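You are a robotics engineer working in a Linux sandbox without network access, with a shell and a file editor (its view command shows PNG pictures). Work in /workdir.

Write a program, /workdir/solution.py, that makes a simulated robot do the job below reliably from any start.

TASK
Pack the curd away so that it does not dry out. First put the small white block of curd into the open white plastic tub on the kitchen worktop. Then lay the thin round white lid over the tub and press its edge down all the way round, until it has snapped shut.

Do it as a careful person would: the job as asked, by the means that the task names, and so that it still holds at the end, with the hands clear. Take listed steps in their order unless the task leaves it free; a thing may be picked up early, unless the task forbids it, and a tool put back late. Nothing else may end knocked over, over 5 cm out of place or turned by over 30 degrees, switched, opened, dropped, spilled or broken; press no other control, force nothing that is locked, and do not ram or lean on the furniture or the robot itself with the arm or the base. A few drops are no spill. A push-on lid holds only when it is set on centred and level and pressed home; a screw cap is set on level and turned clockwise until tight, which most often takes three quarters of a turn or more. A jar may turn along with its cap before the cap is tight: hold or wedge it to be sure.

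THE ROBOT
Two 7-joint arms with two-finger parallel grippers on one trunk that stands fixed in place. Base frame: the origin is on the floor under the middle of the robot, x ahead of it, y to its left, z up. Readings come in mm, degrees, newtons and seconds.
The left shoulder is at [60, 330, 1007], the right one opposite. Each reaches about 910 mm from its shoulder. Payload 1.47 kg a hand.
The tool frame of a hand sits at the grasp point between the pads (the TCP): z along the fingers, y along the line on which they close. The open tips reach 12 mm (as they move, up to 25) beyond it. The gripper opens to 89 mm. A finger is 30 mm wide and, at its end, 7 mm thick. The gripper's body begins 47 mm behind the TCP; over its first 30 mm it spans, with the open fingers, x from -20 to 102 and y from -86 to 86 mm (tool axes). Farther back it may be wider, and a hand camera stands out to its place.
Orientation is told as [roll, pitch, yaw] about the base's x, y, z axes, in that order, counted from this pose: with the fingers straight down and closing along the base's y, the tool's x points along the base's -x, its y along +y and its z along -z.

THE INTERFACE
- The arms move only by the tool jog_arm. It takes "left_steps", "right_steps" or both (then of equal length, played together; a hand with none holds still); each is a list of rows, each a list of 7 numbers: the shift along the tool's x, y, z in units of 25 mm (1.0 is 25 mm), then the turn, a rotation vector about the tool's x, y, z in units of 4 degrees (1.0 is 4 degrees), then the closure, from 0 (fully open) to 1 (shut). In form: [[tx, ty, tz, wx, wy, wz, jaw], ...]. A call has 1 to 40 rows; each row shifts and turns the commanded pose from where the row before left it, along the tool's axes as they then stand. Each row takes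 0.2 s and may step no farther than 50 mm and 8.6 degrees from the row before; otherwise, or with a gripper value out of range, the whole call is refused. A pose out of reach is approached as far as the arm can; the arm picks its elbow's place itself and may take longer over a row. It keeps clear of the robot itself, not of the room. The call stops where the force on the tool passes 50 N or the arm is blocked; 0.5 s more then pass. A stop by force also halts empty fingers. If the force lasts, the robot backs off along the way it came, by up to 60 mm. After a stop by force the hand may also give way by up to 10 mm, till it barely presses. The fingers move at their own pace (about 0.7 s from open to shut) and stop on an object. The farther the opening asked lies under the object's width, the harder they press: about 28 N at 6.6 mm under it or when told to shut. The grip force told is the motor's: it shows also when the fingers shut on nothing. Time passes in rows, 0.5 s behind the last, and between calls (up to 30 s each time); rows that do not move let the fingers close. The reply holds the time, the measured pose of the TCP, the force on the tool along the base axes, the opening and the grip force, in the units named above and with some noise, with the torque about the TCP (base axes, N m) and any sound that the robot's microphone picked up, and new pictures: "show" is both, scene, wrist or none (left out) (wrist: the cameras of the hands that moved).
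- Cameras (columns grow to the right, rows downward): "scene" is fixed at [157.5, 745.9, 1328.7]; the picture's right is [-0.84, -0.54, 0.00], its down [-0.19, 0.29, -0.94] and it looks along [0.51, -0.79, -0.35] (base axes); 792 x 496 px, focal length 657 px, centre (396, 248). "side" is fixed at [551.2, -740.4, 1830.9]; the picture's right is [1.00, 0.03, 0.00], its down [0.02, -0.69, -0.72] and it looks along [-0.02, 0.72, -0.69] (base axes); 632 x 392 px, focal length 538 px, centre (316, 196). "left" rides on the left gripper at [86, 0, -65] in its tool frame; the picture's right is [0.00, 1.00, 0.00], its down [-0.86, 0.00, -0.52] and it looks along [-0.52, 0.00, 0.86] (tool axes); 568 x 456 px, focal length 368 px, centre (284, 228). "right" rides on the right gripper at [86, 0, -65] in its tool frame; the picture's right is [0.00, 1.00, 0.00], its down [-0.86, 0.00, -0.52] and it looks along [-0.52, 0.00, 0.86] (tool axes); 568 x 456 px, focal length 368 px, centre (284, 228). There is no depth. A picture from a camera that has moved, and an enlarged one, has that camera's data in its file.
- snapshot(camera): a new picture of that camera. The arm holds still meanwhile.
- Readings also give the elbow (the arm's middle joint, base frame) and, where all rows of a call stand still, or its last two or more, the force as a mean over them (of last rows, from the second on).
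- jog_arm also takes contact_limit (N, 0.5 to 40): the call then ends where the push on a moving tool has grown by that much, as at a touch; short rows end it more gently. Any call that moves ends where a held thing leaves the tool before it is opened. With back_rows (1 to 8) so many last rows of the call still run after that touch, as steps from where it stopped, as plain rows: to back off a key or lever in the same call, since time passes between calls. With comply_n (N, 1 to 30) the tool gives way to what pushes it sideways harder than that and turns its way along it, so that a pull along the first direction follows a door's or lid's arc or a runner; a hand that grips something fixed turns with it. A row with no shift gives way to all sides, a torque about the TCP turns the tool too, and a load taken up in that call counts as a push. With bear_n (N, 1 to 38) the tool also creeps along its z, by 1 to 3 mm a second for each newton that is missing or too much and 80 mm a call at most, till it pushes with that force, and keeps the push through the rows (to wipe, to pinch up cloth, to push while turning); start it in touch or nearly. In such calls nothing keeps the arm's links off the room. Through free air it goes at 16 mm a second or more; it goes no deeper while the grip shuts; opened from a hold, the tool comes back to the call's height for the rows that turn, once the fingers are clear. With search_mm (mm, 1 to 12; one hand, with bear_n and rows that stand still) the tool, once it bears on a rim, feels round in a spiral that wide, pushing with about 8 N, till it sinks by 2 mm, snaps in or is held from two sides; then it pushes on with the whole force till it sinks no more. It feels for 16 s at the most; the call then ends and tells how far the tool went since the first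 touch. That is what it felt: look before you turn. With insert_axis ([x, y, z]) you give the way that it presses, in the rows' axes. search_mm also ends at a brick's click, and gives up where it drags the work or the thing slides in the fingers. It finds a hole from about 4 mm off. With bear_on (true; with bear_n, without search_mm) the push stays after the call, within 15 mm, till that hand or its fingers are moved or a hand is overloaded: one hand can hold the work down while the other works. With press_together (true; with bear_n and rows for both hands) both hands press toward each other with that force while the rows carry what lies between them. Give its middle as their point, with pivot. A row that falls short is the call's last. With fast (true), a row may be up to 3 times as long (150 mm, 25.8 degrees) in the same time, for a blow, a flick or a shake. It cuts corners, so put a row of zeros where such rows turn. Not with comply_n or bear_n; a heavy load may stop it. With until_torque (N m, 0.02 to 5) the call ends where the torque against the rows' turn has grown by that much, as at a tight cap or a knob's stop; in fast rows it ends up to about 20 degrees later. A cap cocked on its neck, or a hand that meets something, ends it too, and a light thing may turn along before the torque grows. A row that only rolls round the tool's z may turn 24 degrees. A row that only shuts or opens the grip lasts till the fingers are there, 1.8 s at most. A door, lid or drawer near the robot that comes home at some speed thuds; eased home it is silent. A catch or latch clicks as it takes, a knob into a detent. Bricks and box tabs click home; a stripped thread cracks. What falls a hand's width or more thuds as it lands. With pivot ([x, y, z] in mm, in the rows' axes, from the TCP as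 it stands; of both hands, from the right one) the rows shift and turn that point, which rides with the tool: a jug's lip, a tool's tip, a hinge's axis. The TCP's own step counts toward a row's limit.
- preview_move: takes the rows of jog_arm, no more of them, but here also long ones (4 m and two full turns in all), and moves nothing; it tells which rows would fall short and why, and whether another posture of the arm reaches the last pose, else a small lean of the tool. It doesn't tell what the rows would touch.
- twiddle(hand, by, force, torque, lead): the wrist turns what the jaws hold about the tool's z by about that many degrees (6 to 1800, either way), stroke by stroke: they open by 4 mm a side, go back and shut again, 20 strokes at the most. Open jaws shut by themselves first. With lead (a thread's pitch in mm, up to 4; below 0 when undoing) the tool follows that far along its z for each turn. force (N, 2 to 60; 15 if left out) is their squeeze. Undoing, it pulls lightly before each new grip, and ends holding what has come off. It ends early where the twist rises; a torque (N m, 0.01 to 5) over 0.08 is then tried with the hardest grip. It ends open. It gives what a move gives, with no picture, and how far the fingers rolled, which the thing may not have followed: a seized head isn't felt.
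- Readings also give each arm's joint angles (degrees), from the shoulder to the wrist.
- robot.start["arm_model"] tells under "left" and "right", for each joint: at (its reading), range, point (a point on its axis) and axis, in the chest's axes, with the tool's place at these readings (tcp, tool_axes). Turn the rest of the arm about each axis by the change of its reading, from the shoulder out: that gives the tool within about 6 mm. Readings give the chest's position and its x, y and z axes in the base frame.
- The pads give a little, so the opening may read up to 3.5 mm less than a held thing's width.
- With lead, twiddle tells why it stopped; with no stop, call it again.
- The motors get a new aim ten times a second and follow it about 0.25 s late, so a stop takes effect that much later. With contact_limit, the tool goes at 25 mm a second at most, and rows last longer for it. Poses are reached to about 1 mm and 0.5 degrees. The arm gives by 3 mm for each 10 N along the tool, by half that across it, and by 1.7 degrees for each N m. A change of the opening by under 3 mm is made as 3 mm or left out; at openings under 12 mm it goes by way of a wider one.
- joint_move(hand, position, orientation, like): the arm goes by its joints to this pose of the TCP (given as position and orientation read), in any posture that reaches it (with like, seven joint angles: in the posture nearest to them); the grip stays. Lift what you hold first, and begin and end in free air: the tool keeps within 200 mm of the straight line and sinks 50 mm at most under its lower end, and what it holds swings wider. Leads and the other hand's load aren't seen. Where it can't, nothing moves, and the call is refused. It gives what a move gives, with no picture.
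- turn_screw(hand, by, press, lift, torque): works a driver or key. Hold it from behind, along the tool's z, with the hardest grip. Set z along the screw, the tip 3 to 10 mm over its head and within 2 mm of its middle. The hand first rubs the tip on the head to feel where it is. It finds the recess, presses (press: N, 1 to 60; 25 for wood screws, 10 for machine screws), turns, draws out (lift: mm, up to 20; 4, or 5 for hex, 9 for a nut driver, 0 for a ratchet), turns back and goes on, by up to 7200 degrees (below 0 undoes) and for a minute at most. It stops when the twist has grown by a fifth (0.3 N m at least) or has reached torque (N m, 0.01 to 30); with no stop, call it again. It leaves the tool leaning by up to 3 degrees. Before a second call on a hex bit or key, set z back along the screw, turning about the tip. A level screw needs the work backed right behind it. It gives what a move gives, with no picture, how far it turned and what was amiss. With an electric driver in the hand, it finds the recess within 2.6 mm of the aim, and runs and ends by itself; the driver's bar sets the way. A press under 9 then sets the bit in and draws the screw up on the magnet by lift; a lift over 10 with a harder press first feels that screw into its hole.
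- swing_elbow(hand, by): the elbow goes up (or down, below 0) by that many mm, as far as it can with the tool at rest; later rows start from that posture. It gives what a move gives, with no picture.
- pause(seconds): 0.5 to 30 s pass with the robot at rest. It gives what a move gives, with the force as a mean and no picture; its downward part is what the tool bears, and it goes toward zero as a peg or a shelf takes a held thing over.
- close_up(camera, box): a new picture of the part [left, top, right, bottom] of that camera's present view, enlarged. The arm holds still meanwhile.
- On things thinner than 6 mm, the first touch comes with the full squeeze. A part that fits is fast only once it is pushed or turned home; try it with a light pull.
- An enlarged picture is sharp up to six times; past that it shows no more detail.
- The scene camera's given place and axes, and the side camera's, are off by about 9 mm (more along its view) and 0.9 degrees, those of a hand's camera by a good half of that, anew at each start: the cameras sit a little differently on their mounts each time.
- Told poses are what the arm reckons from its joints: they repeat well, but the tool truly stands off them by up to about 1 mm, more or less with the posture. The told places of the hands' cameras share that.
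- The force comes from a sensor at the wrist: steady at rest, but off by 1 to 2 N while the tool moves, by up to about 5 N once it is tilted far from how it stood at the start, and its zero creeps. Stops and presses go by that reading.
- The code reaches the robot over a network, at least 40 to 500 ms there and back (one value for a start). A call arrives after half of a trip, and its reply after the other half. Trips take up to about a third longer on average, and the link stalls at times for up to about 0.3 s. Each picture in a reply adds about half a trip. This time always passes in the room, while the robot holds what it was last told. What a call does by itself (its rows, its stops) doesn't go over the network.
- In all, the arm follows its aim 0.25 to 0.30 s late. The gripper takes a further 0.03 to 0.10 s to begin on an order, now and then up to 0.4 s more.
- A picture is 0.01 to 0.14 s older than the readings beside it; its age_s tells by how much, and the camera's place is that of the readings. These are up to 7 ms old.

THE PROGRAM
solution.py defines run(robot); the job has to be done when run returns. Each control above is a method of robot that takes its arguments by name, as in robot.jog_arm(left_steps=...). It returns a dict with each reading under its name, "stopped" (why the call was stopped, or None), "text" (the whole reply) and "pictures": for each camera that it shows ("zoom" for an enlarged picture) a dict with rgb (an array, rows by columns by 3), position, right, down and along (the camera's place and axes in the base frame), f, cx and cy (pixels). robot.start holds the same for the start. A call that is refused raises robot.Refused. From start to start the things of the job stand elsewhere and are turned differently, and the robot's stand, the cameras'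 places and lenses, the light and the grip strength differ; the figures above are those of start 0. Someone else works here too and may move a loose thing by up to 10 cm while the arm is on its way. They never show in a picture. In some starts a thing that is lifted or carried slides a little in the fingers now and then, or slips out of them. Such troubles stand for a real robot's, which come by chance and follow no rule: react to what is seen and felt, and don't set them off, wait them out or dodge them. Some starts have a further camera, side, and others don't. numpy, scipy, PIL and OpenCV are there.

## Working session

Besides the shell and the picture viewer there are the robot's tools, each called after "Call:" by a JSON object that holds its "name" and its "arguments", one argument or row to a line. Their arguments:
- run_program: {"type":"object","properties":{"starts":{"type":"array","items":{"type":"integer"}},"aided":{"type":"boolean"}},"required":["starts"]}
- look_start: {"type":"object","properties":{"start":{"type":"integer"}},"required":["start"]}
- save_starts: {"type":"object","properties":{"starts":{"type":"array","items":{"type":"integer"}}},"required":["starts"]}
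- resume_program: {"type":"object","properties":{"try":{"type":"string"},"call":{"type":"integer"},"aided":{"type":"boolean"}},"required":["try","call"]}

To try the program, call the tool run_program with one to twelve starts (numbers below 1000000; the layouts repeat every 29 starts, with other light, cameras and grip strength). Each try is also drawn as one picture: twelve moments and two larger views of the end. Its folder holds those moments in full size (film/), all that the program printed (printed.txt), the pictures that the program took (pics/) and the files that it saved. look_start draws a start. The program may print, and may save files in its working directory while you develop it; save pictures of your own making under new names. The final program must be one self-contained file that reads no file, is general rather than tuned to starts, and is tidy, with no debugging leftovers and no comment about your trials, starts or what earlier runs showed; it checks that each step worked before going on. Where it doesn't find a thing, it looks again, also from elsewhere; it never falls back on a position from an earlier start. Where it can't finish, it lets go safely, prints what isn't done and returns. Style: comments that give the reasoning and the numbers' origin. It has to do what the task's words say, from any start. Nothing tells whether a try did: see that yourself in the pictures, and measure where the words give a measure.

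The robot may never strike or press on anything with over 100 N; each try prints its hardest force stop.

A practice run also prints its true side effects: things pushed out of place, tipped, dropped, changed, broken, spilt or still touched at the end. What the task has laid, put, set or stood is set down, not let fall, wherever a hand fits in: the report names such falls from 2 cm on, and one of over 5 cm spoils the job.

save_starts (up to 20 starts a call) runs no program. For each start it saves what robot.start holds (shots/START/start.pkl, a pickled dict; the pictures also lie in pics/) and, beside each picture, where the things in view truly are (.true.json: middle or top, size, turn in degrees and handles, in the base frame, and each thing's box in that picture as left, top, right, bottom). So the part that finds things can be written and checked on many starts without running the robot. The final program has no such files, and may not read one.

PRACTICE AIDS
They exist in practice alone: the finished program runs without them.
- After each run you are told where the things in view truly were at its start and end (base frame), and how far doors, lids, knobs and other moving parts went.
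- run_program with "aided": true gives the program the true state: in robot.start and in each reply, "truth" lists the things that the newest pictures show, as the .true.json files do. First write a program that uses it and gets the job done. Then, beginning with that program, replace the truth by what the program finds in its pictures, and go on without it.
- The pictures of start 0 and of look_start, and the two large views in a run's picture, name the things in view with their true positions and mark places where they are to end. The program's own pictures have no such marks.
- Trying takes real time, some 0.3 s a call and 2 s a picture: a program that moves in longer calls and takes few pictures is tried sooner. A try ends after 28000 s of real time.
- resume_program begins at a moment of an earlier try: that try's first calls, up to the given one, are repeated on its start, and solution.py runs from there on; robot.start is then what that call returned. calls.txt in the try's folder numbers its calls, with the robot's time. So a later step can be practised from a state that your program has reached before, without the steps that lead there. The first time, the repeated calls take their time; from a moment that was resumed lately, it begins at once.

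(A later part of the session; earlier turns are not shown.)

View /workdir/m_right.png

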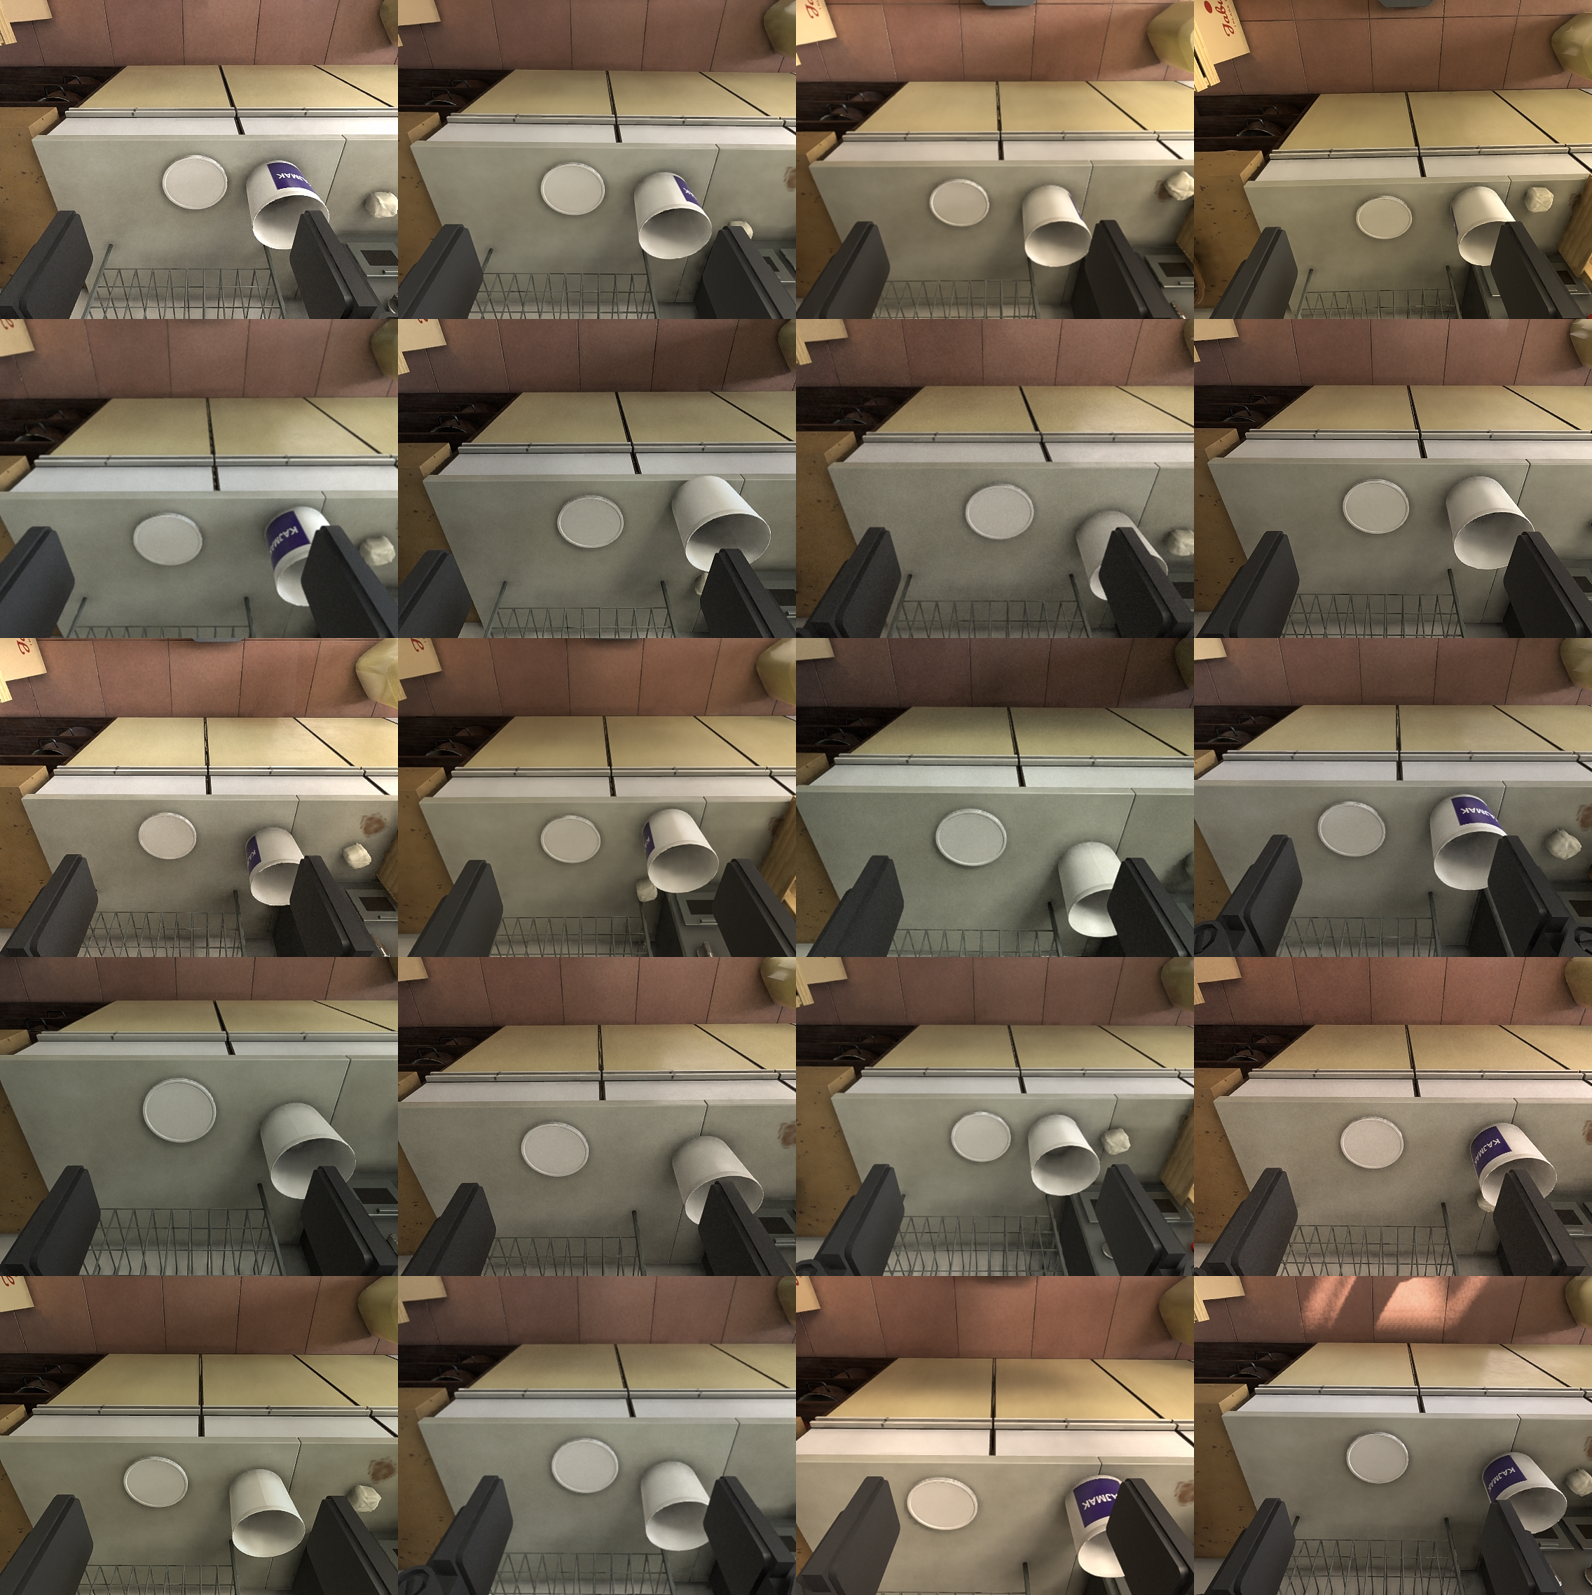

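View /workdir/m_left.png

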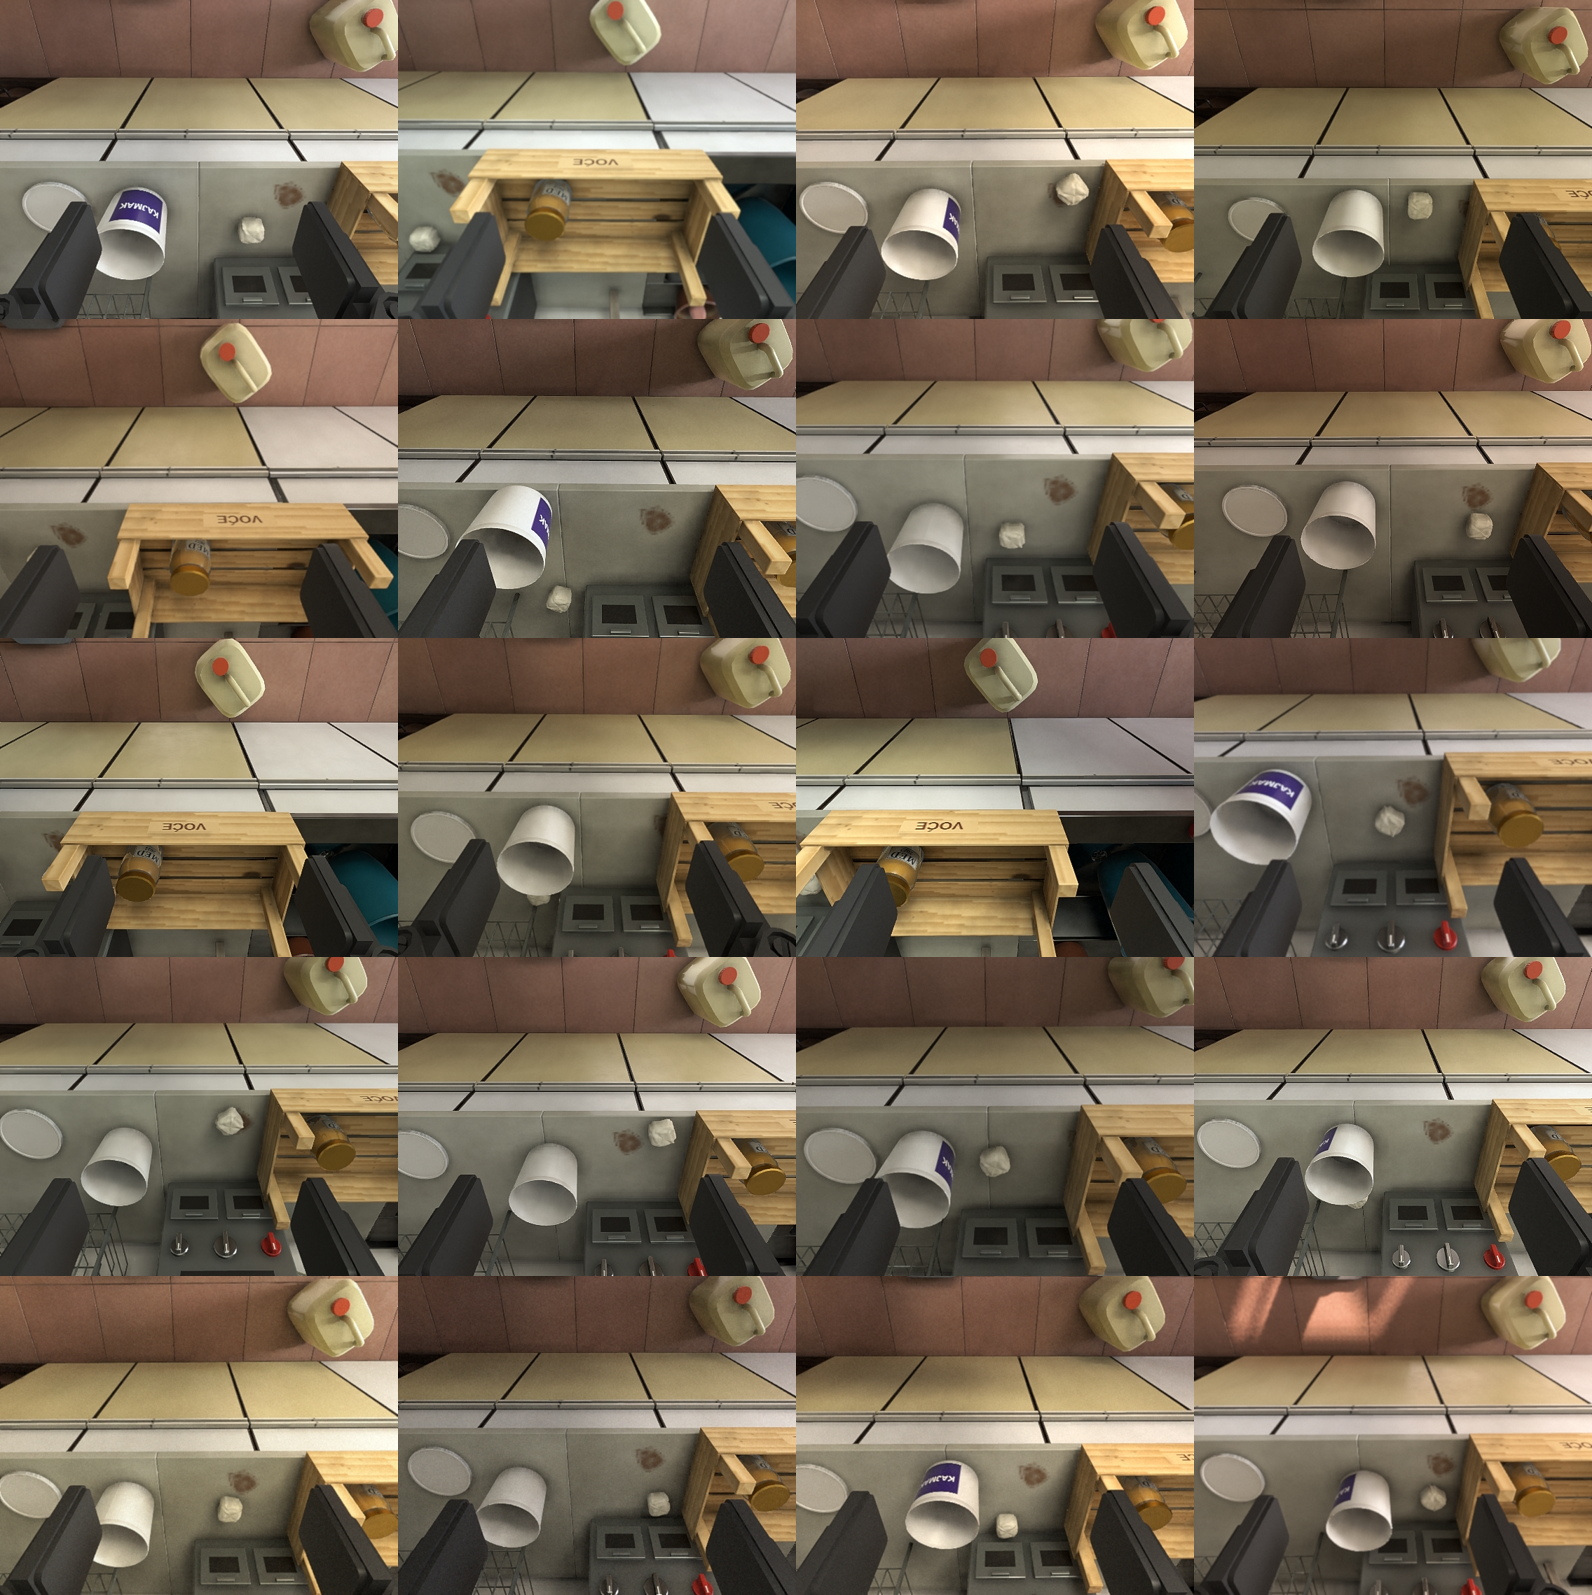

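```bash
cd /workdir; python3 -c "
import pickle, numpy as np, json, glob
for s in range(20):
    d=pickle.load(open(f'shots/{s}/start.pkl','rb'))
    th={}
    for f in glob.glob(f'shots/{s}/pics/*.true.json'):
        for t in json.load(open(f))['things']: th[t['name']]=t
    P=d['pictures']
    print(s,d['left_position'],d['right_position'],list(P), P['left']['f'],P['right']['f'])
    for n,t in th.items():
        if 'honey' in n: continue
        print('    ',n,[t.get(k) for k in ('centre','size','yaw')] if 'centre' in t else t)
"
```

```text
0 [339.1, 196.3, 1183.1] [380.1, -93.0, 1220.2] ['scene', 'right', 'left', 'side'] 368.3 368.3
     curd block [[677.0, 315.0, 850.0], [55.0, 52.0, 40.0], -87.0]
     cream tub [[632.0, 72.0, 891.0], [134.0, 134.0, 122.0], -109.0]
1 [354.3, 601.5, 1205.4] [360.4, -153.1, 1234.9] ['scene', 'right', 'left', 'side'] 368.3 368.3
     curd block [[745.0, 194.0, 850.0], [55.0, 52.0, 40.0], 2.0]
     cream tub [[642.0, -3.0, 891.0], [134.0, 134.0, 122.0], -147.0]
     low crate [[635.0, 597.0, 915.0], [420.0, 250.0, 170.0], -90.0]
2 [340.0, 193.5, 1198.0] [312.3, -71.2, 1243.3] ['scene', 'right', 'left', 'side'] 368.3 368.3
     curd block [[569.0, 349.0, 850.0], [55.0, 52.0, 40.0], -48.0]
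     cream tub [[638.0, 61.0, 891.0], [134.0, 134.0, 122.0], -174.0]
3 [329.6, 211.9, 1207.5] [310.5, -78.1, 1251.7] ['scene', 'right', 'left', 'side'] 368.3 368.3
     curd block [[619.0, 267.0, 850.0], [55.0, 52.0, 40.0], 180.0]
     cream tub [[648.0, 125.0, 891.0], [134.0, 134.0, 122.0], 33.0]
4 [286.9, 661.0, 1186.7] [317.9, -39.5, 1166.0] ['scene', 'right', 'left', 'side'] 368.3 368.3
     curd block [[648.0, 327.0, 850.0], [55.0, 52.0, 40.0], 108.0]
     cheese tub {'name': 'cheese tub', 'top': [605.0, 157.0, 834.0], 'size': [86.0, 86.0], 'yaw': -31.0}
     cream tub [[605.0, 157.0, 891.0], [134.0, 134.0, 122.0], -31.0]
5 [350.0, 175.2, 1163.5] [342.7, -189.5, 1203.1] ['scene', 'right', 'left', 'side'] 368.3 368.3
     curd block [[820.0, 85.0, 850.0], [55.0, 52.0, 40.0], -23.0]
     cream tub [[575.0, 26.0, 891.0], [134.0, 134.0, 122.0], 180.0]
6 [384.5, 257.8, 1193.3] [376.4, -107.2, 1187.5] ['scene', 'right', 'left', 'side'] 368.3 368.3
     curd block [[701.0, 295.0, 850.0], [55.0, 52.0, 40.0], 91.0]
     cream tub [[686.0, 129.0, 891.0], [134.0, 134.0, 122.0], 82.0]
     stereo tuning knob [[777.0, 278.0, 1020.0], None, None]
     cream tub cap [[630.0, -100.0, 835.0], [142.0, 142.0, 10.0], 180.0]
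     stereo volume knob [[778.0, 373.0, 1020.0], None, None]
7 [357.0, 160.8, 1228.7] [376.1, -109.9, 1207.7] ['scene', 'right', 'left', 'side'] 368.3 368.3
     curd block [[662.0, 349.0, 850.0], [55.0, 52.0, 40.0], -4.0]
     cream tub [[612.0, 57.0, 891.0], [134.0, 134.0, 122.0], 46.0]
8 [311.1, 641.8, 1188.6] [312.1, -72.9, 1253.5] ['scene', 'right', 'left', 'side'] 368.3 368.3
     curd block [[677.0, 315.0, 850.0], [55.0, 52.0, 40.0], 38.0]
     cream tub [[661.0, 103.0, 891.0], [134.0, 134.0, 122.0], -2.0]
9 [346.3, 183.2, 1203.1] [308.7, -86.3, 1242.5] ['scene', 'right', 'left', 'side'] 368.3 368.3
     curd block [[791.0, 43.0, 850.0], [55.0, 52.0, 40.0], -168.0]
     cream tub [[603.0, 77.0, 891.0], [134.0, 134.0, 122.0], 9.0]
10 [374.2, 578.2, 1174.1] [429.5, -247.1, 1170.4] ['scene', 'right', 'left', 'side'] 368.3 368.3
     curd block [[734.0, 174.0, 850.0], [55.0, 52.0, 40.0], -174.0]
     cream tub [[747.0, -57.0, 891.0], [134.0, 134.0, 122.0], 102.0]
     cream tub cap [[680.0, -300.0, 835.0], [142.0, 142.0, 10.0], 180.0]
     low crate [[685.0, 481.0, 915.0], [420.0, 250.0, 170.0], -90.0]
11 [427.4, 247.3, 1212.5] [375.8, -110.3, 1184.9] ['scene', 'right', 'left', 'side'] 368.3 368.3
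     curd block [[654.0, 239.0, 850.0], [55.0, 52.0, 40.0], 59.0]
     cheese tub {'name': 'cheese tub', 'top': [602.0, 22.0, 834.0], 'size': [86.0, 86.0], 'yaw': -109.0}
     cream tub [[602.0, 22.0, 891.0], [134.0, 134.0, 122.0], -109.0]
     stereo volume knob [[777.0, 241.0, 1020.0], None, None]
     stereo power knob [[777.0, 336.0, 1020.0], None, None]
     stereo tuning knob [[777.0, 146.0, 1020.0], None, None]
     cream tub cap [[630.0, -200.0, 835.0], [142.0, 142.0, 10.0], 180.0]
12 [359.6, 291.3, 1272.0] [458.6, -61.2, 1197.3] ['scene', 'right', 'left', 'side'] 368.3 368.3
     curd block [[585.0, 365.0, 850.0], [55.0, 52.0, 40.0], 127.0]
     cream tub [[670.0, 122.0, 891.0], [134.0, 134.0, 122.0], 115.0]
     cream tub cap [[630.0, -100.0, 835.0], [142.0, 142.0, 10.0], 180.0]
13 [329.3, 212.8, 1235.1] [375.4, -111.0, 1200.9] ['scene', 'right', 'left', 'side'] 368.3 368.3
     curd block [[557.0, 356.0, 850.0], [55.0, 52.0, 40.0], 105.0]
     cheese tub {'name': 'cheese tub', 'top': [656.0, 111.0, 834.0], 'size': [86.0, 86.0], 'yaw': 64.0}
     cream tub [[656.0, 111.0, 891.0], [134.0, 134.0, 122.0], 64.0]
14 [372.7, 119.8, 1181.6] [353.8, -166.9, 1260.0] ['scene', 'right', 'left', 'side'] 368.3 368.3
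     curd block [[628.0, 113.0, 850.0], [55.0, 52.0, 40.0], -68.0]
     cream tub [[626.0, -28.0, 891.0], [134.0, 134.0, 122.0], -176.0]
     stereo tuning knob [[777.0, 74.0, 1020.0], None, None]
     stereo volume knob [[777.0, 169.0, 1020.0], None, None]
15 [339.8, 194.3, 1254.6] [362.2, -148.4, 1228.5] ['scene', 'right', 'left', 'side'] 368.3 368.3
     curd block [[791.0, 89.0, 850.0], [55.0, 52.0, 40.0], -37.0]
     cream tub [[633.0, 80.0, 891.0], [134.0, 134.0, 122.0], -30.0]
16 [340.0, 195.2, 1204.4] [377.2, -105.3, 1209.9] ['scene', 'right', 'left', 'side'] 368.3 368.3
     curd block [[712.0, 261.0, 850.0], [55.0, 52.0, 40.0], 171.0]
     cream tub [[701.0, 24.0, 891.0], [134.0, 134.0, 122.0], 98.0]
17 [325.4, 218.4, 1253.9] [374.1, -114.9, 1197.9] ['scene', 'right', 'left', 'side'] 368.3 368.3
     curd block [[719.0, 370.0, 850.0], [55.0, 52.0, 40.0], -168.0]
     cream tub [[676.0, 33.0, 891.0], [134.0, 134.0, 122.0], 80.0]
     cream tub cap [[630.0, -150.0, 835.0], [142.0, 142.0, 10.0], 180.0]
18 [304.9, 246.4, 1206.5] [317.4, -41.9, 1143.3] ['scene', 'right', 'left', 'side'] 368.3 368.3
     curd block [[740.0, 283.0, 850.0], [55.0, 52.0, 40.0], -176.0]
     cheese tub {'name': 'cheese tub', 'top': [611.0, 156.0, 834.0], 'size': [86.0, 86.0], 'yaw': -73.0}
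     cream tub [[611.0, 156.0, 891.0], [134.0, 134.0, 122.0], -73.0]
19 [325.3, 218.7, 1232.3] [373.7, -115.8, 1239.0] ['scene', 'right', 'left', 'side'] 368.3 368.3
     curd block [[682.0, 324.0, 850.0], [55.0, 52.0, 40.0], 53.0]
     cream tub [[669.0, 157.0, 891.0], [134.0, 134.0, 122.0], -34.0]
```

Call:
{"name": "save_starts", "arguments": {
  "starts": [20,21,22,23,24,25,26,27,28]
}}

```text
shots/20: start.pkl, pics/000_scene.true.json, pics/000_right.true.json, pics/000_left.true.json, pics/000_side.true.json
shots/21: start.pkl, pics/000_scene.true.json, pics/000_right.true.json, pics/000_left.true.json, pics/000_side.true.json
shots/22: start.pkl, pics/000_scene.true.json, pics/000_right.true.json, pics/000_left.true.json, pics/000_side.true.json
shots/23: start.pkl, pics/000_scene.true.json, pics/000_right.true.json, pics/000_left.true.json, pics/000_side.true.json
shots/24: start.pkl, pics/000_scene.true.json, pics/000_right.true.json, pics/000_left.true.json, pics/000_side.true.json
shots/25: start.pkl, pics/000_scene.true.json, pics/000_right.true.json, pics/000_left.true.json, pics/000_side.true.json
shots/26: start.pkl, pics/000_scene.true.json, pics/000_right.true.json, pics/000_left.true.json, pics/000_side.true.json
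shots/27: start.pkl, pics/000_scene.true.json, pics/000_right.true.json, pics/000_left.true.json, pics/000_side.true.json
shots/28: start.pkl, pics/000_scene.true.json, pics/000_right.true.json, pics/000_left.true.json, pics/000_side.true.json
```

```bash
cd /workdir; python3 -c "
import pickle, numpy as np, json, glob
allt={}
for s in range(29):
    d=pickle.load(open(f'shots/{s}/start.pkl','rb'))
    th={}
    for f in glob.glob(f'shots/{s}/pics/*.true.json'):
        for t in json.load(open(f))['things']: th[t['name']]=t; allt[t['name']]=(s,t)
    P=d['pictures']
    if s<20: continue
    print(s,d['left_position'],d['right_position'],list(P))
    for n,t in th.items():
        if 'honey' in n: continue
        print('    ',n,[t.get(k) for k in ('centre','size','yaw')] if 'centre' in t else t)
for n,t in allt.items(): print(t)
"
python3 - <<'E'
from PIL import Image
a=Image.open('/workdir/shots/0/pics/000_right.png').crop((200,190,500,390)).resize((1200,800),Image.LANCZOS)
b=Image.open('/workdir/shots/0/pics/000_scene.png').crop((300,260,500,400)).resize((1200,840),Image.LANCZOS)
im=Image.new('RGB',(1200,1640)); im.paste(a,(0,0)); im.paste(b,(0,800)); im.save('/workdir/z.png')
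E
```

```text
20 [303.0, 648.4, 1225.2] [316.6, -50.3, 1235.8] ['scene', 'right', 'left', 'side']
     curd block [[707.0, 321.0, 850.0], [55.0, 52.0, 40.0], 149.0]
     cream tub [[821.0, 145.0, 891.0], [134.0, 134.0, 122.0], -117.0]
21 [351.6, 171.8, 1196.4] [360.0, -153.9, 1248.7] ['scene', 'right', 'left', 'side']
     curd block [[638.0, 276.0, 850.0], [55.0, 52.0, 40.0], -101.0]
     cream tub [[640.0, 50.0, 891.0], [134.0, 134.0, 122.0], -76.0]
22 [361.5, 151.5, 1245.5] [370.8, -126.1, 1164.7] ['scene', 'right', 'left', 'side']
     curd block [[604.0, 265.0, 850.0], [55.0, 52.0, 40.0], -160.0]
     cream tub [[677.0, 33.0, 891.0], [134.0, 134.0, 122.0], 15.0]
     cream tub cap [[630.0, -250.0, 835.0], [142.0, 142.0, 10.0], 180.0]
23 [321.3, 224.1, 1198.0] [315.8, -55.2, 1267.6] ['scene', 'right', 'left', 'side']
     curd block [[554.0, 315.0, 850.0], [55.0, 52.0, 40.0], 37.0]
     cream tub [[650.0, 158.0, 891.0], [134.0, 134.0, 122.0], -163.0]
24 [355.1, 164.1, 1259.7] [361.3, -149.9, 1164.0] ['scene', 'right', 'left', 'side']
     curd block [[695.0, 307.0, 850.0], [55.0, 52.0, 40.0], 100.0]
     cream tub [[712.0, 11.0, 891.0], [134.0, 134.0, 122.0], 0.0]
     cream tub cap [[630.0, -150.0, 835.0], [142.0, 142.0, 10.0], 180.0]
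25 [335.8, 201.8, 1258.5] [376.9, -106.2, 1190.5] ['scene', 'right', 'left', 'side']
     curd block [[749.0, 269.0, 850.0], [55.0, 52.0, 40.0], -62.0]
     cream tub [[728.0, 44.0, 891.0], [134.0, 134.0, 122.0], -171.0]
26 [339.0, 195.5, 1243.3] [386.1, -65.9, 1192.0] ['scene', 'right', 'left', 'side']
     curd block [[628.0, 374.0, 850.0], [55.0, 52.0, 40.0], 35.0]
     cream tub [[641.0, 146.0, 891.0], [134.0, 134.0, 122.0], 152.0]
     cream tub cap [[630.0, -150.0, 835.0], [142.0, 142.0, 10.0], 180.0]
27 [299.9, 650.3, 1177.9] [315.0, -57.0, 1266.9] ['scene', 'right', 'left', 'side']
     curd block [[699.0, 347.0, 850.0], [55.0, 52.0, 40.0], -103.0]
     cheese tub {'name': 'cheese tub', 'top': [670.0, 139.0, 834.0], 'size': [86.0, 86.0], 'yaw': 168.0}
     cream tub [[670.0, 139.0, 891.0], [134.0, 134.0, 122.0], 168.0]
28 [342.8, 309.7, 1244.8] [318.7, -37.3, 1163.3] ['scene', 'right', 'left', 'side']
     curd block [[742.0, 340.0, 850.0], [55.0, 52.0, 40.0], -165.0]
     cream tub [[664.0, 207.0, 891.0], [134.0, 134.0, 122.0], -167.0]
(28, {'name': 'curd block', 'centre': [742.0, 340.0, 850.0], 'size': [55.0, 52.0, 40.0], 'yaw': -165.0, 'tilt': 0, 'foot_top_z': [830.0, 870.0], 'box': [281, 315, 313, 351]})
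(28, {'name': 'cream tub', 'centre': [664.0, 207.0, 891.0], 'size': [134.0, 134.0, 122.0], 'yaw': -167.0, 'tilt': 0, 'foot_top_z': [830.0, 952.0], 'box': [158, 264, 255, 380]})
(27, {'name': 'honey jar lid', 'centre': [660.0, 556.0, 936.0], 'size': [73.0, 73.0, 12.0], 'yaw': -120.0, 'tilt': 0, 'foot_top_z': [930.0, 942.0], 'box': [183, 371, 239, 413]})
(11, {'name': 'honey jar', 'centre': [610.0, 461.0, 883.0], 'size': [80.0, 80.0, 94.0], 'yaw': -120.0, 'tilt': 0, 'foot_top_z': [836.0, 929.0], 'box': [414, 208, 489, 282]})
(10, {'name': 'low crate', 'centre': [685.0, 481.0, 915.0], 'size': [420.0, 250.0, 170.0], 'yaw': -90.0, 'tilt': 0, 'foot_top_z': [830.0, 1000.0], 'box': [0, 245, 403, 456]})
(27, {'name': 'cheese tub', 'top': [670.0, 139.0, 834.0], 'size': [86.0, 86.0], 'yaw': 168.0})
(14, {'name': 'stereo tuning knob', 'centre': [777.0, 74.0, 1020.0], 'handles': [[769.0, 74.0, 1020.0]], 'moves': 'turns', 'axis': [1.0, 0.0, 0.0], 'pivot': [788.0, 74.0, 1020.0], 'now': 0.0, 'shut_open': [0.0, 270.0]})
(26, {'name': 'cream tub cap', 'centre': [630.0, -150.0, 835.0], 'size': [142.0, 142.0, 10.0], 'yaw': 180.0, 'tilt': 0, 'foot_top_z': [830.0, 839.0], 'box': [27, 236, 119, 308]})
(14, {'name': 'stereo volume knob', 'centre': [777.0, 169.0, 1020.0], 'handles': [[769.0, 169.0, 1020.0]], 'moves': 'turns', 'axis': [1.0, 0.0, 0.0], 'pivot': [788.0, 169.0, 1020.0], 'now': 0.0, 'shut_open': [0.0, 240.0]})
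(11, {'name': 'stereo power knob', 'centre': [777.0, 336.0, 1020.0], 'handles': [[769.0, 336.0, 1020.0]], 'moves': 'turns', 'axis': [1.0, 0.0, 0.0], 'pivot': [788.0, 336.0, 1020.0], 'now': 0.0, 'shut_open': [0.0, 70.0], 'box': [342, 404, 375, 447]})
```

View /workdir/z.png

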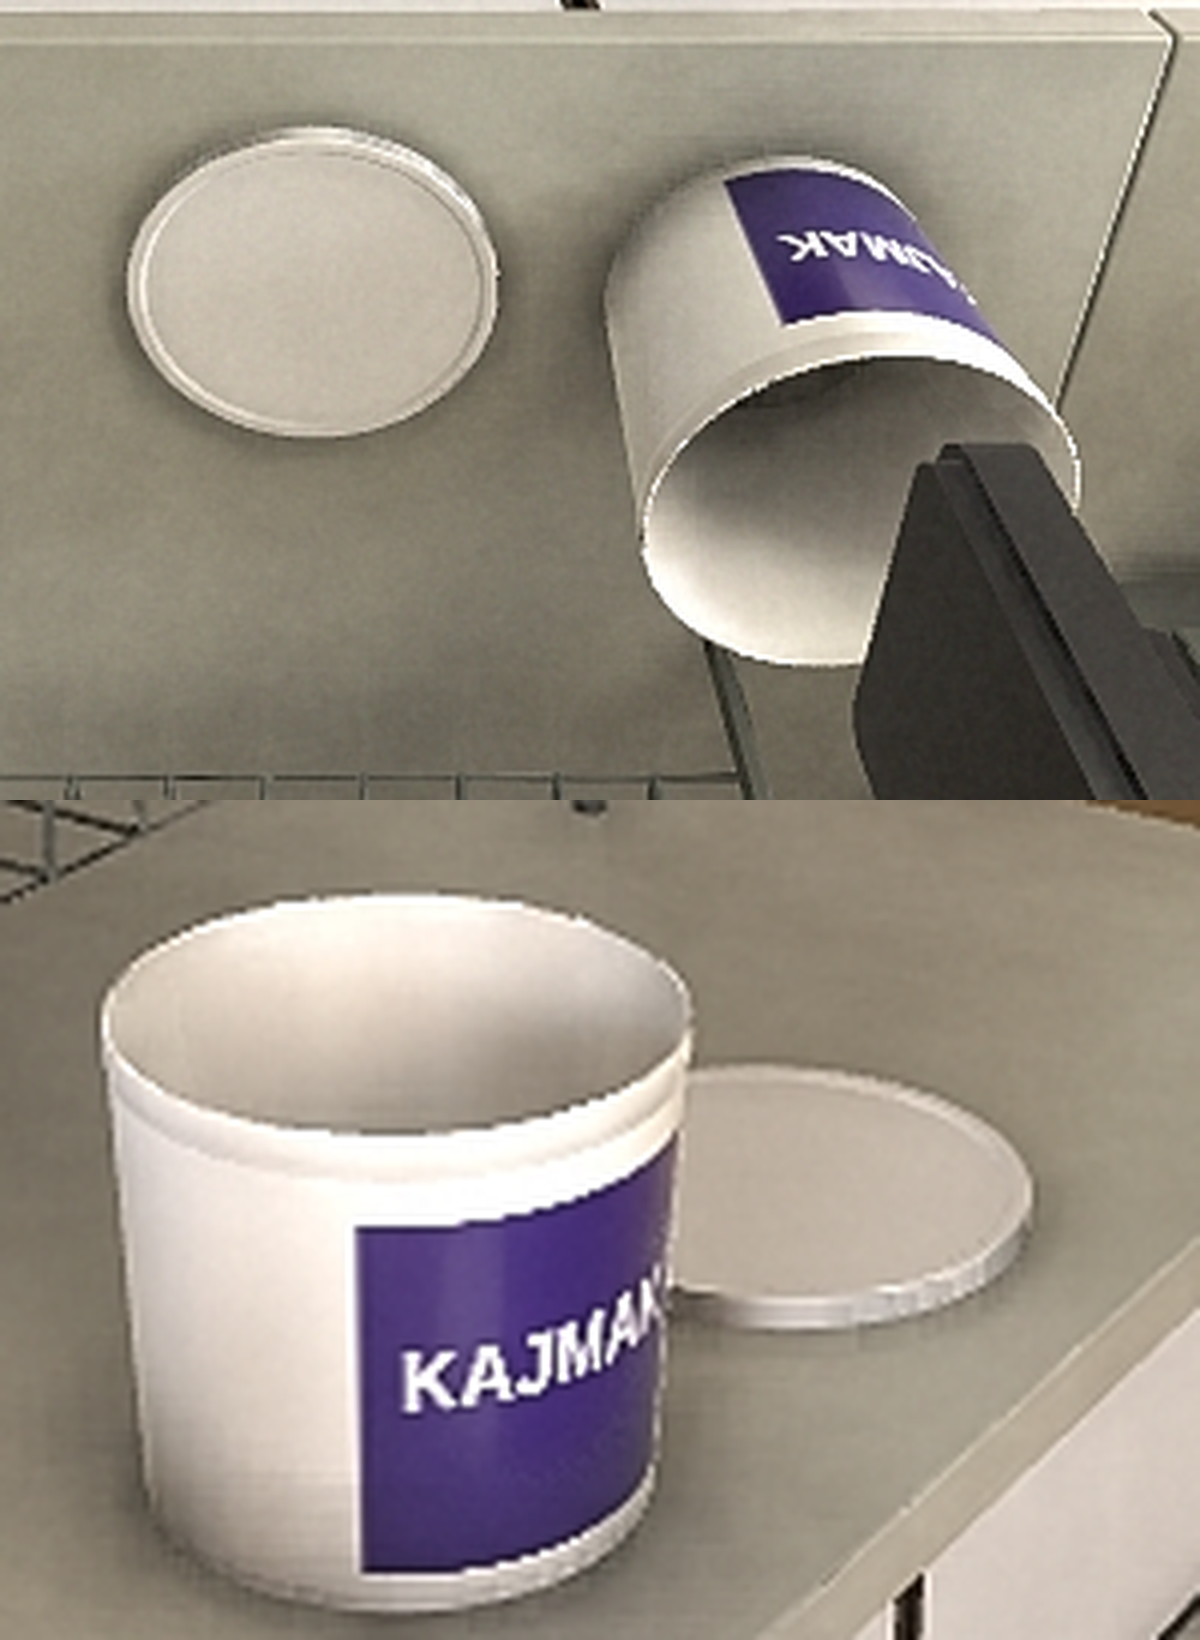

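```bash
cd /workdir; python3 - <<'E'
from PIL import Image
ss=[1,5,9,20,28,18]
im=Image.new('RGB',(632*3,392*2+398*2))
for i,s in enumerate(ss):
    im.paste(Image.open(f'/workdir/shots/{s}/pics/000_side.png'),((i%3)*632,(i//3)*392))
    im.paste(Image.open(f'/workdir/shots/{s}/pics/000_scene.png').resize((632,396)),((i%3)*632,784+(i//3)*398))
im.save('z.png')
E
```

```text
(no output)
```

View /workdir/z.png

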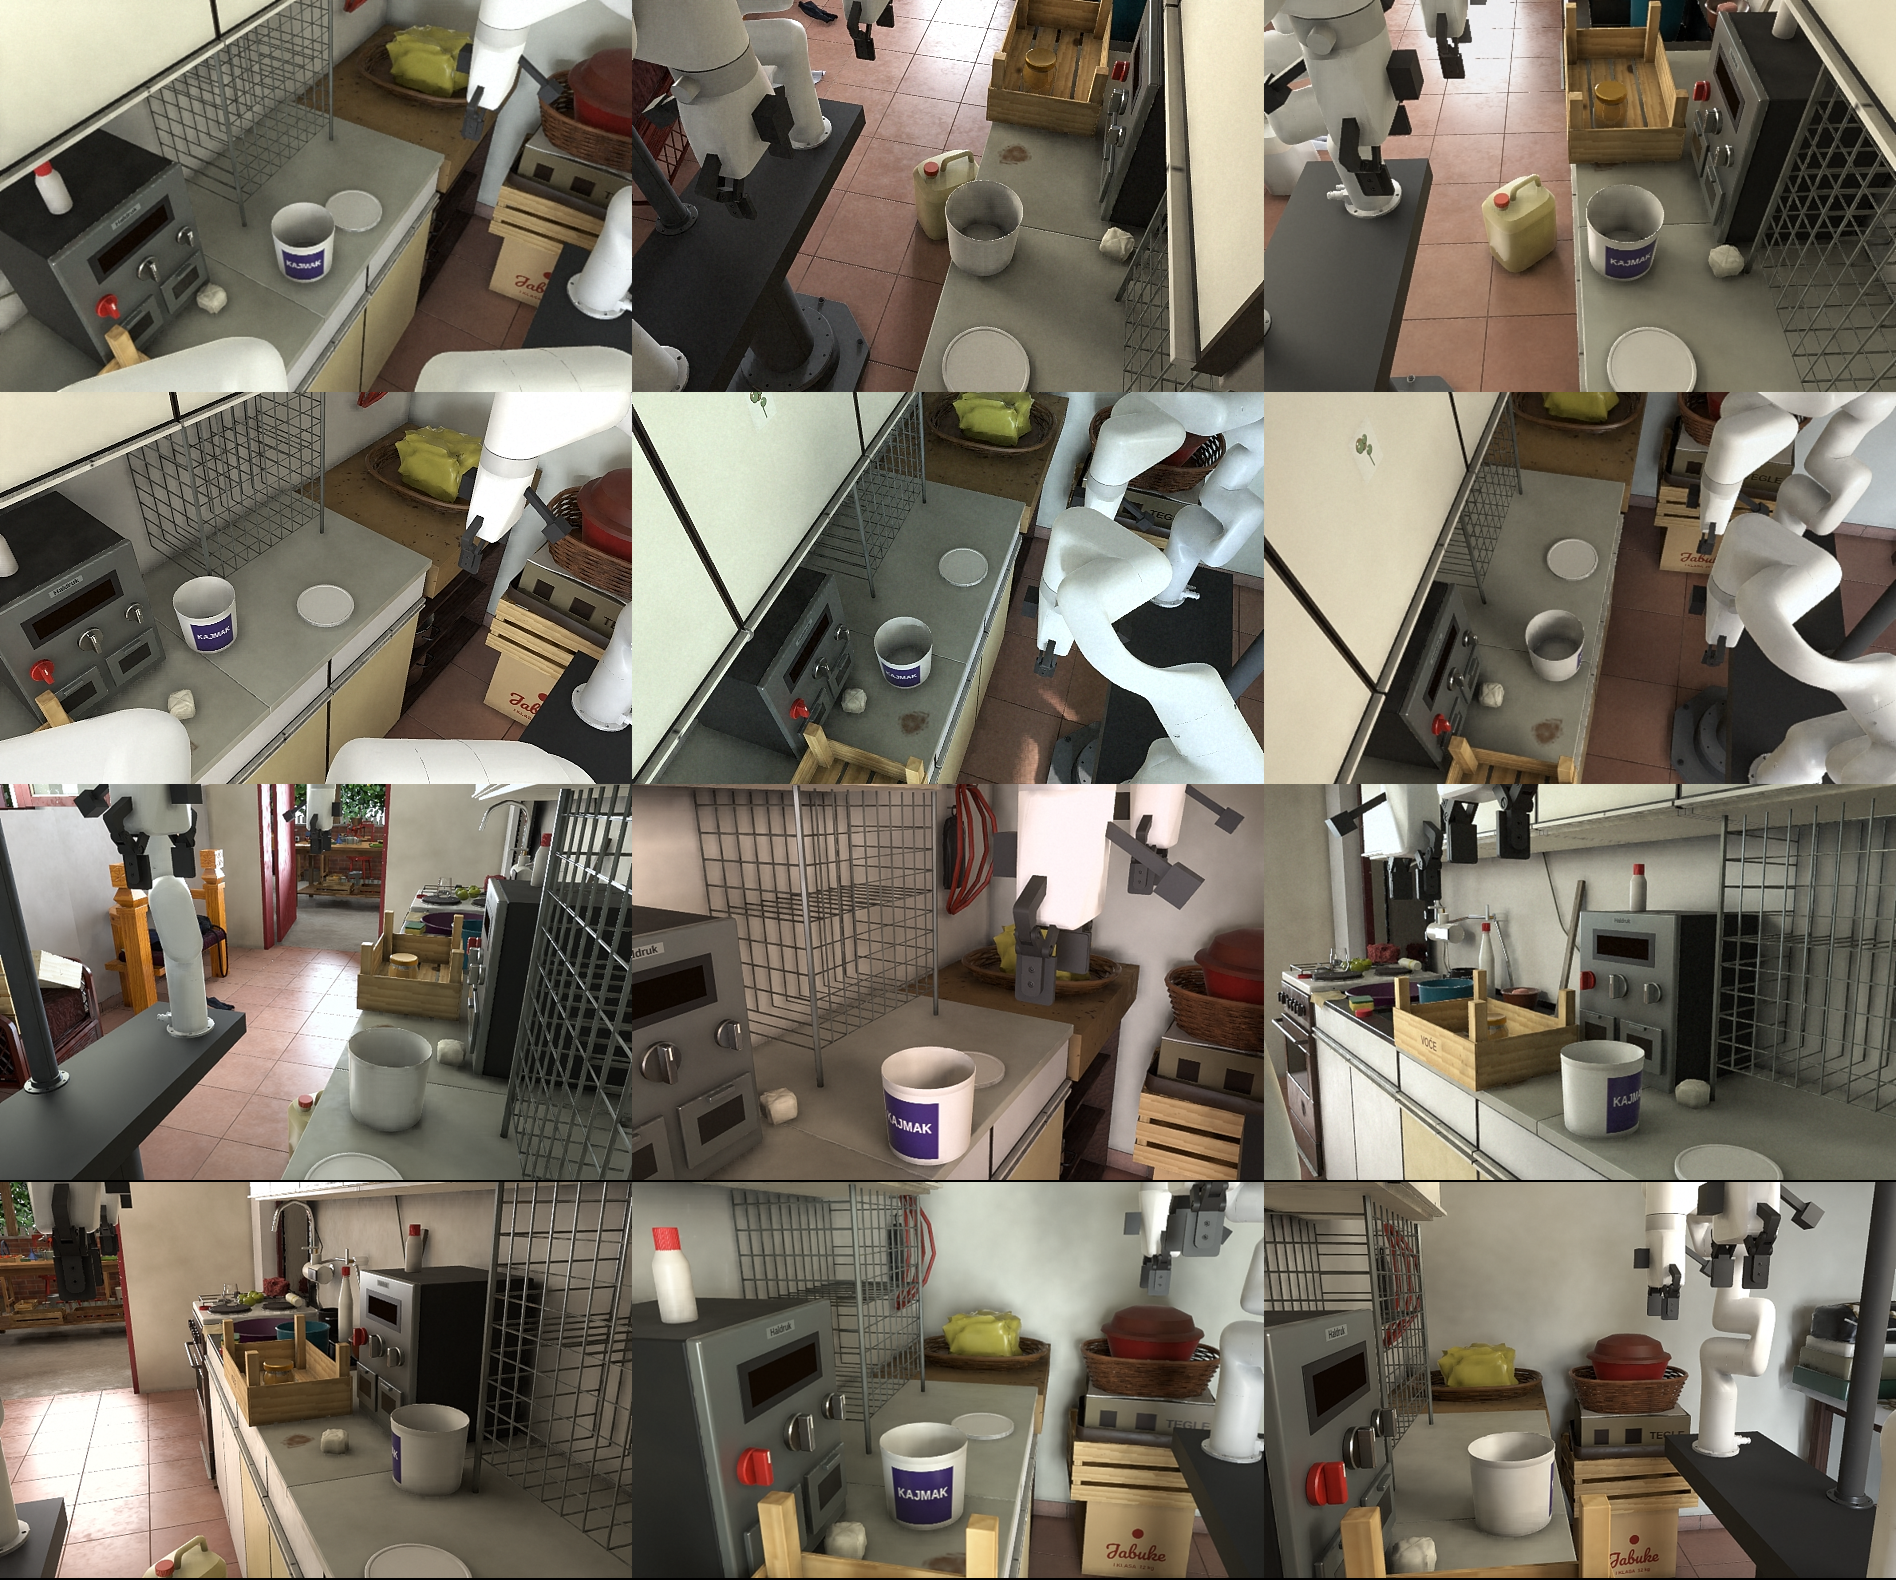

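```bash
mkdir -p /workdir/dev; cd /workdir/dev; cat > lib.py <<'E'
import numpy as np, cv2, pickle
from scipy.spatial.transform import Rotation as Rot
R0=np.diag([-1.,1,-1])
def rpy2R(o): return Rot.from_euler('xyz',o,degrees=True).as_matrix()@R0
def R2rpy(R): return Rot.from_matrix(R@R0).as_euler('xyz',degrees=True)
def ori(roll=0,pitch=0,yaw=0): return rpy2R([roll,pitch,yaw])
def jaw(w): return float(np.clip(1-w/89.,0,1))
class Bot:
    def __init__(s,robot):
        s.r=robot; s.last=robot.start; s.jaw={'left':0.,'right':0.}; s.n=0
        for h in s.jaw:
            w=s.last[h+'_gripper_width']
            s.jaw[h]=0. if w>87 else (1.0 if s.last[h+'_finger_force']>10 and w<20 else jaw(w))
    def pose(s,h): return np.array(s.last[h+'_position'],float),rpy2R(s.last[h+'_orientation'])
    def take(s,r):
        s.last={**s.last,**r}; return r
    def count(s,h,p,R,step,turn):
        p0,Ra=s.pose(h)
        if R is None: R=Ra
        a=np.degrees(np.linalg.norm(Rot.from_matrix(Ra.T@R).as_rotvec()))
        return int(max(1,np.ceil(np.linalg.norm(np.array(p)-p0)/step),np.ceil(a/turn)))
    def rows(s,h,p,R,n):
        p0,Ra=s.pose(h)
        if R is None: R=Ra
        rv=Rot.from_matrix(Ra.T@R).as_rotvec()/n; d=(np.array(p,float)-p0)/n
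        out=[];C=Ra
        for i in range(n):
            out.append([*(C.T@d/25),*(np.degrees(rv)/4),s.jaw[h]]); C=C@Rot.from_rotvec(rv).as_matrix()
        return [[float(x) for x in r] for r in out]
    def go(s,left=None,right=None,step=35,turn=7.5,hold=0,**kw):
        T={h:t for h,t in (('left',left),('right',right)) if t is not None}
        n=max(s.count(h,*t,step,turn) for h,t in T.items())
        n=min(n,40-hold)
        a={h+'_steps':s.rows(h,*t,n)+[[0]*6+[s.jaw[h]]]*hold for h,t in T.items()}
        r=s.take(s.r.jog_arm(**a,**kw))
        s.log('go',T,r); return r
    def log(s,what,T,r):
        for h in T:
            print(what,h,'t',r['time'],'p',r[h+'_position'],'o',r[h+'_orientation'],'F',r[h+'_contact_force'],'T',r[h+'_ft_torque'],'w',r[h+'_gripper_width'],'ff',r[h+'_finger_force'],'STOP '+str(r['stopped']) if r['stopped'] else '')
        ex=[l for l in r['text'].split('\n') if not l.startswith(('left_','right_','time','chest'))]
        if ex: print('   >>',ex)
    def grip(s,h,w,rows=1,**kw):
        s.jaw[h]=jaw(w)
        r=s.take(s.r.jog_arm(**{h+'_steps':[[0]*6+[s.jaw[h]]]*rows},**kw)); s.log('grip%.1f'%w,[h],r); return r
    def snap(s,c,name=None):
        r=s.r.snapshot(camera=c); p=r['pictures'][c]
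        if name: pickle.dump(p,open(name+'.pkl','wb'))
        return p
    def zoom(s,c,box,name=None):
        r=s.r.close_up(camera=c,box=[int(b) for b in box]); p=r['pictures']['zoom']
        if name: pickle.dump(p,open(name+'.pkl','wb'))
        return p
def project(c,P):
    d=np.asarray(P,float)-c['position']; z=d@c['along']
    return np.stack([c['cx']+c['f']*(d@c['right'])/z,c['cy']+c['f']*(d@c['down'])/z],-1)
def boxaround(c,P,r):
    u=project(c,P); k=c['f']*r/((np.array(P)-c['position'])@c['along']); h,w=c['rgb'].shape[:2]
    return [max(0,u[0]-k),max(0,u[1]-k),min(w,u[0]+k),min(h,u[1]+k)]
E
cat > e1.py <<'E'
def run(robot):
    b=Bot(robot)
    # start 6: lid at 630,-100
    b.go(right=([600,-100,1000],ori()))
    p=b.snap('right','a')
    b.go(right=([520,-100,880],ori(0,-50,0)))
    p=b.snap('right','b')
    b.zoom('right',boxaround(p,[630,-100,835],85))
    b.zoom('right',boxaround(p,[565,-100,835],25))
    b.go(right=([450,-100,835],ori(0,-55,0)))
    p=b.snap('right','b')
    b.zoom('right',boxaround(p,[630,-100,835],85))
    b.go(right=([420,-100,1000],ori(0,-55,0)))
    b.go(right=([400,-150,1150],ori(0,0,0)))
    b.go(left=([450,200,1100],ori(0,0,0)))
    b.go(right=([450,-60,1150],ori(0,-60,90)))
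    p=b.snap('right','side_of_left')
    b.go(left=([450,200,1100],ori(0,0,-90)))
    p=b.snap('right','back_of_left')
    b.grip('left',50)
    p=b.snap('right','back_of_left50')
    b.grip('left',0)
    p=b.snap('right','back_of_left0')
E
cat > mk.sh <<'E'
#!/bin/bash
cd /workdir/dev; cat "$@" > ../solution.py; python3 -m py_compile ../solution.py
E
chmod +x mk.sh; ./mk.sh lib.py e1.py
```

```text
(no output)
```

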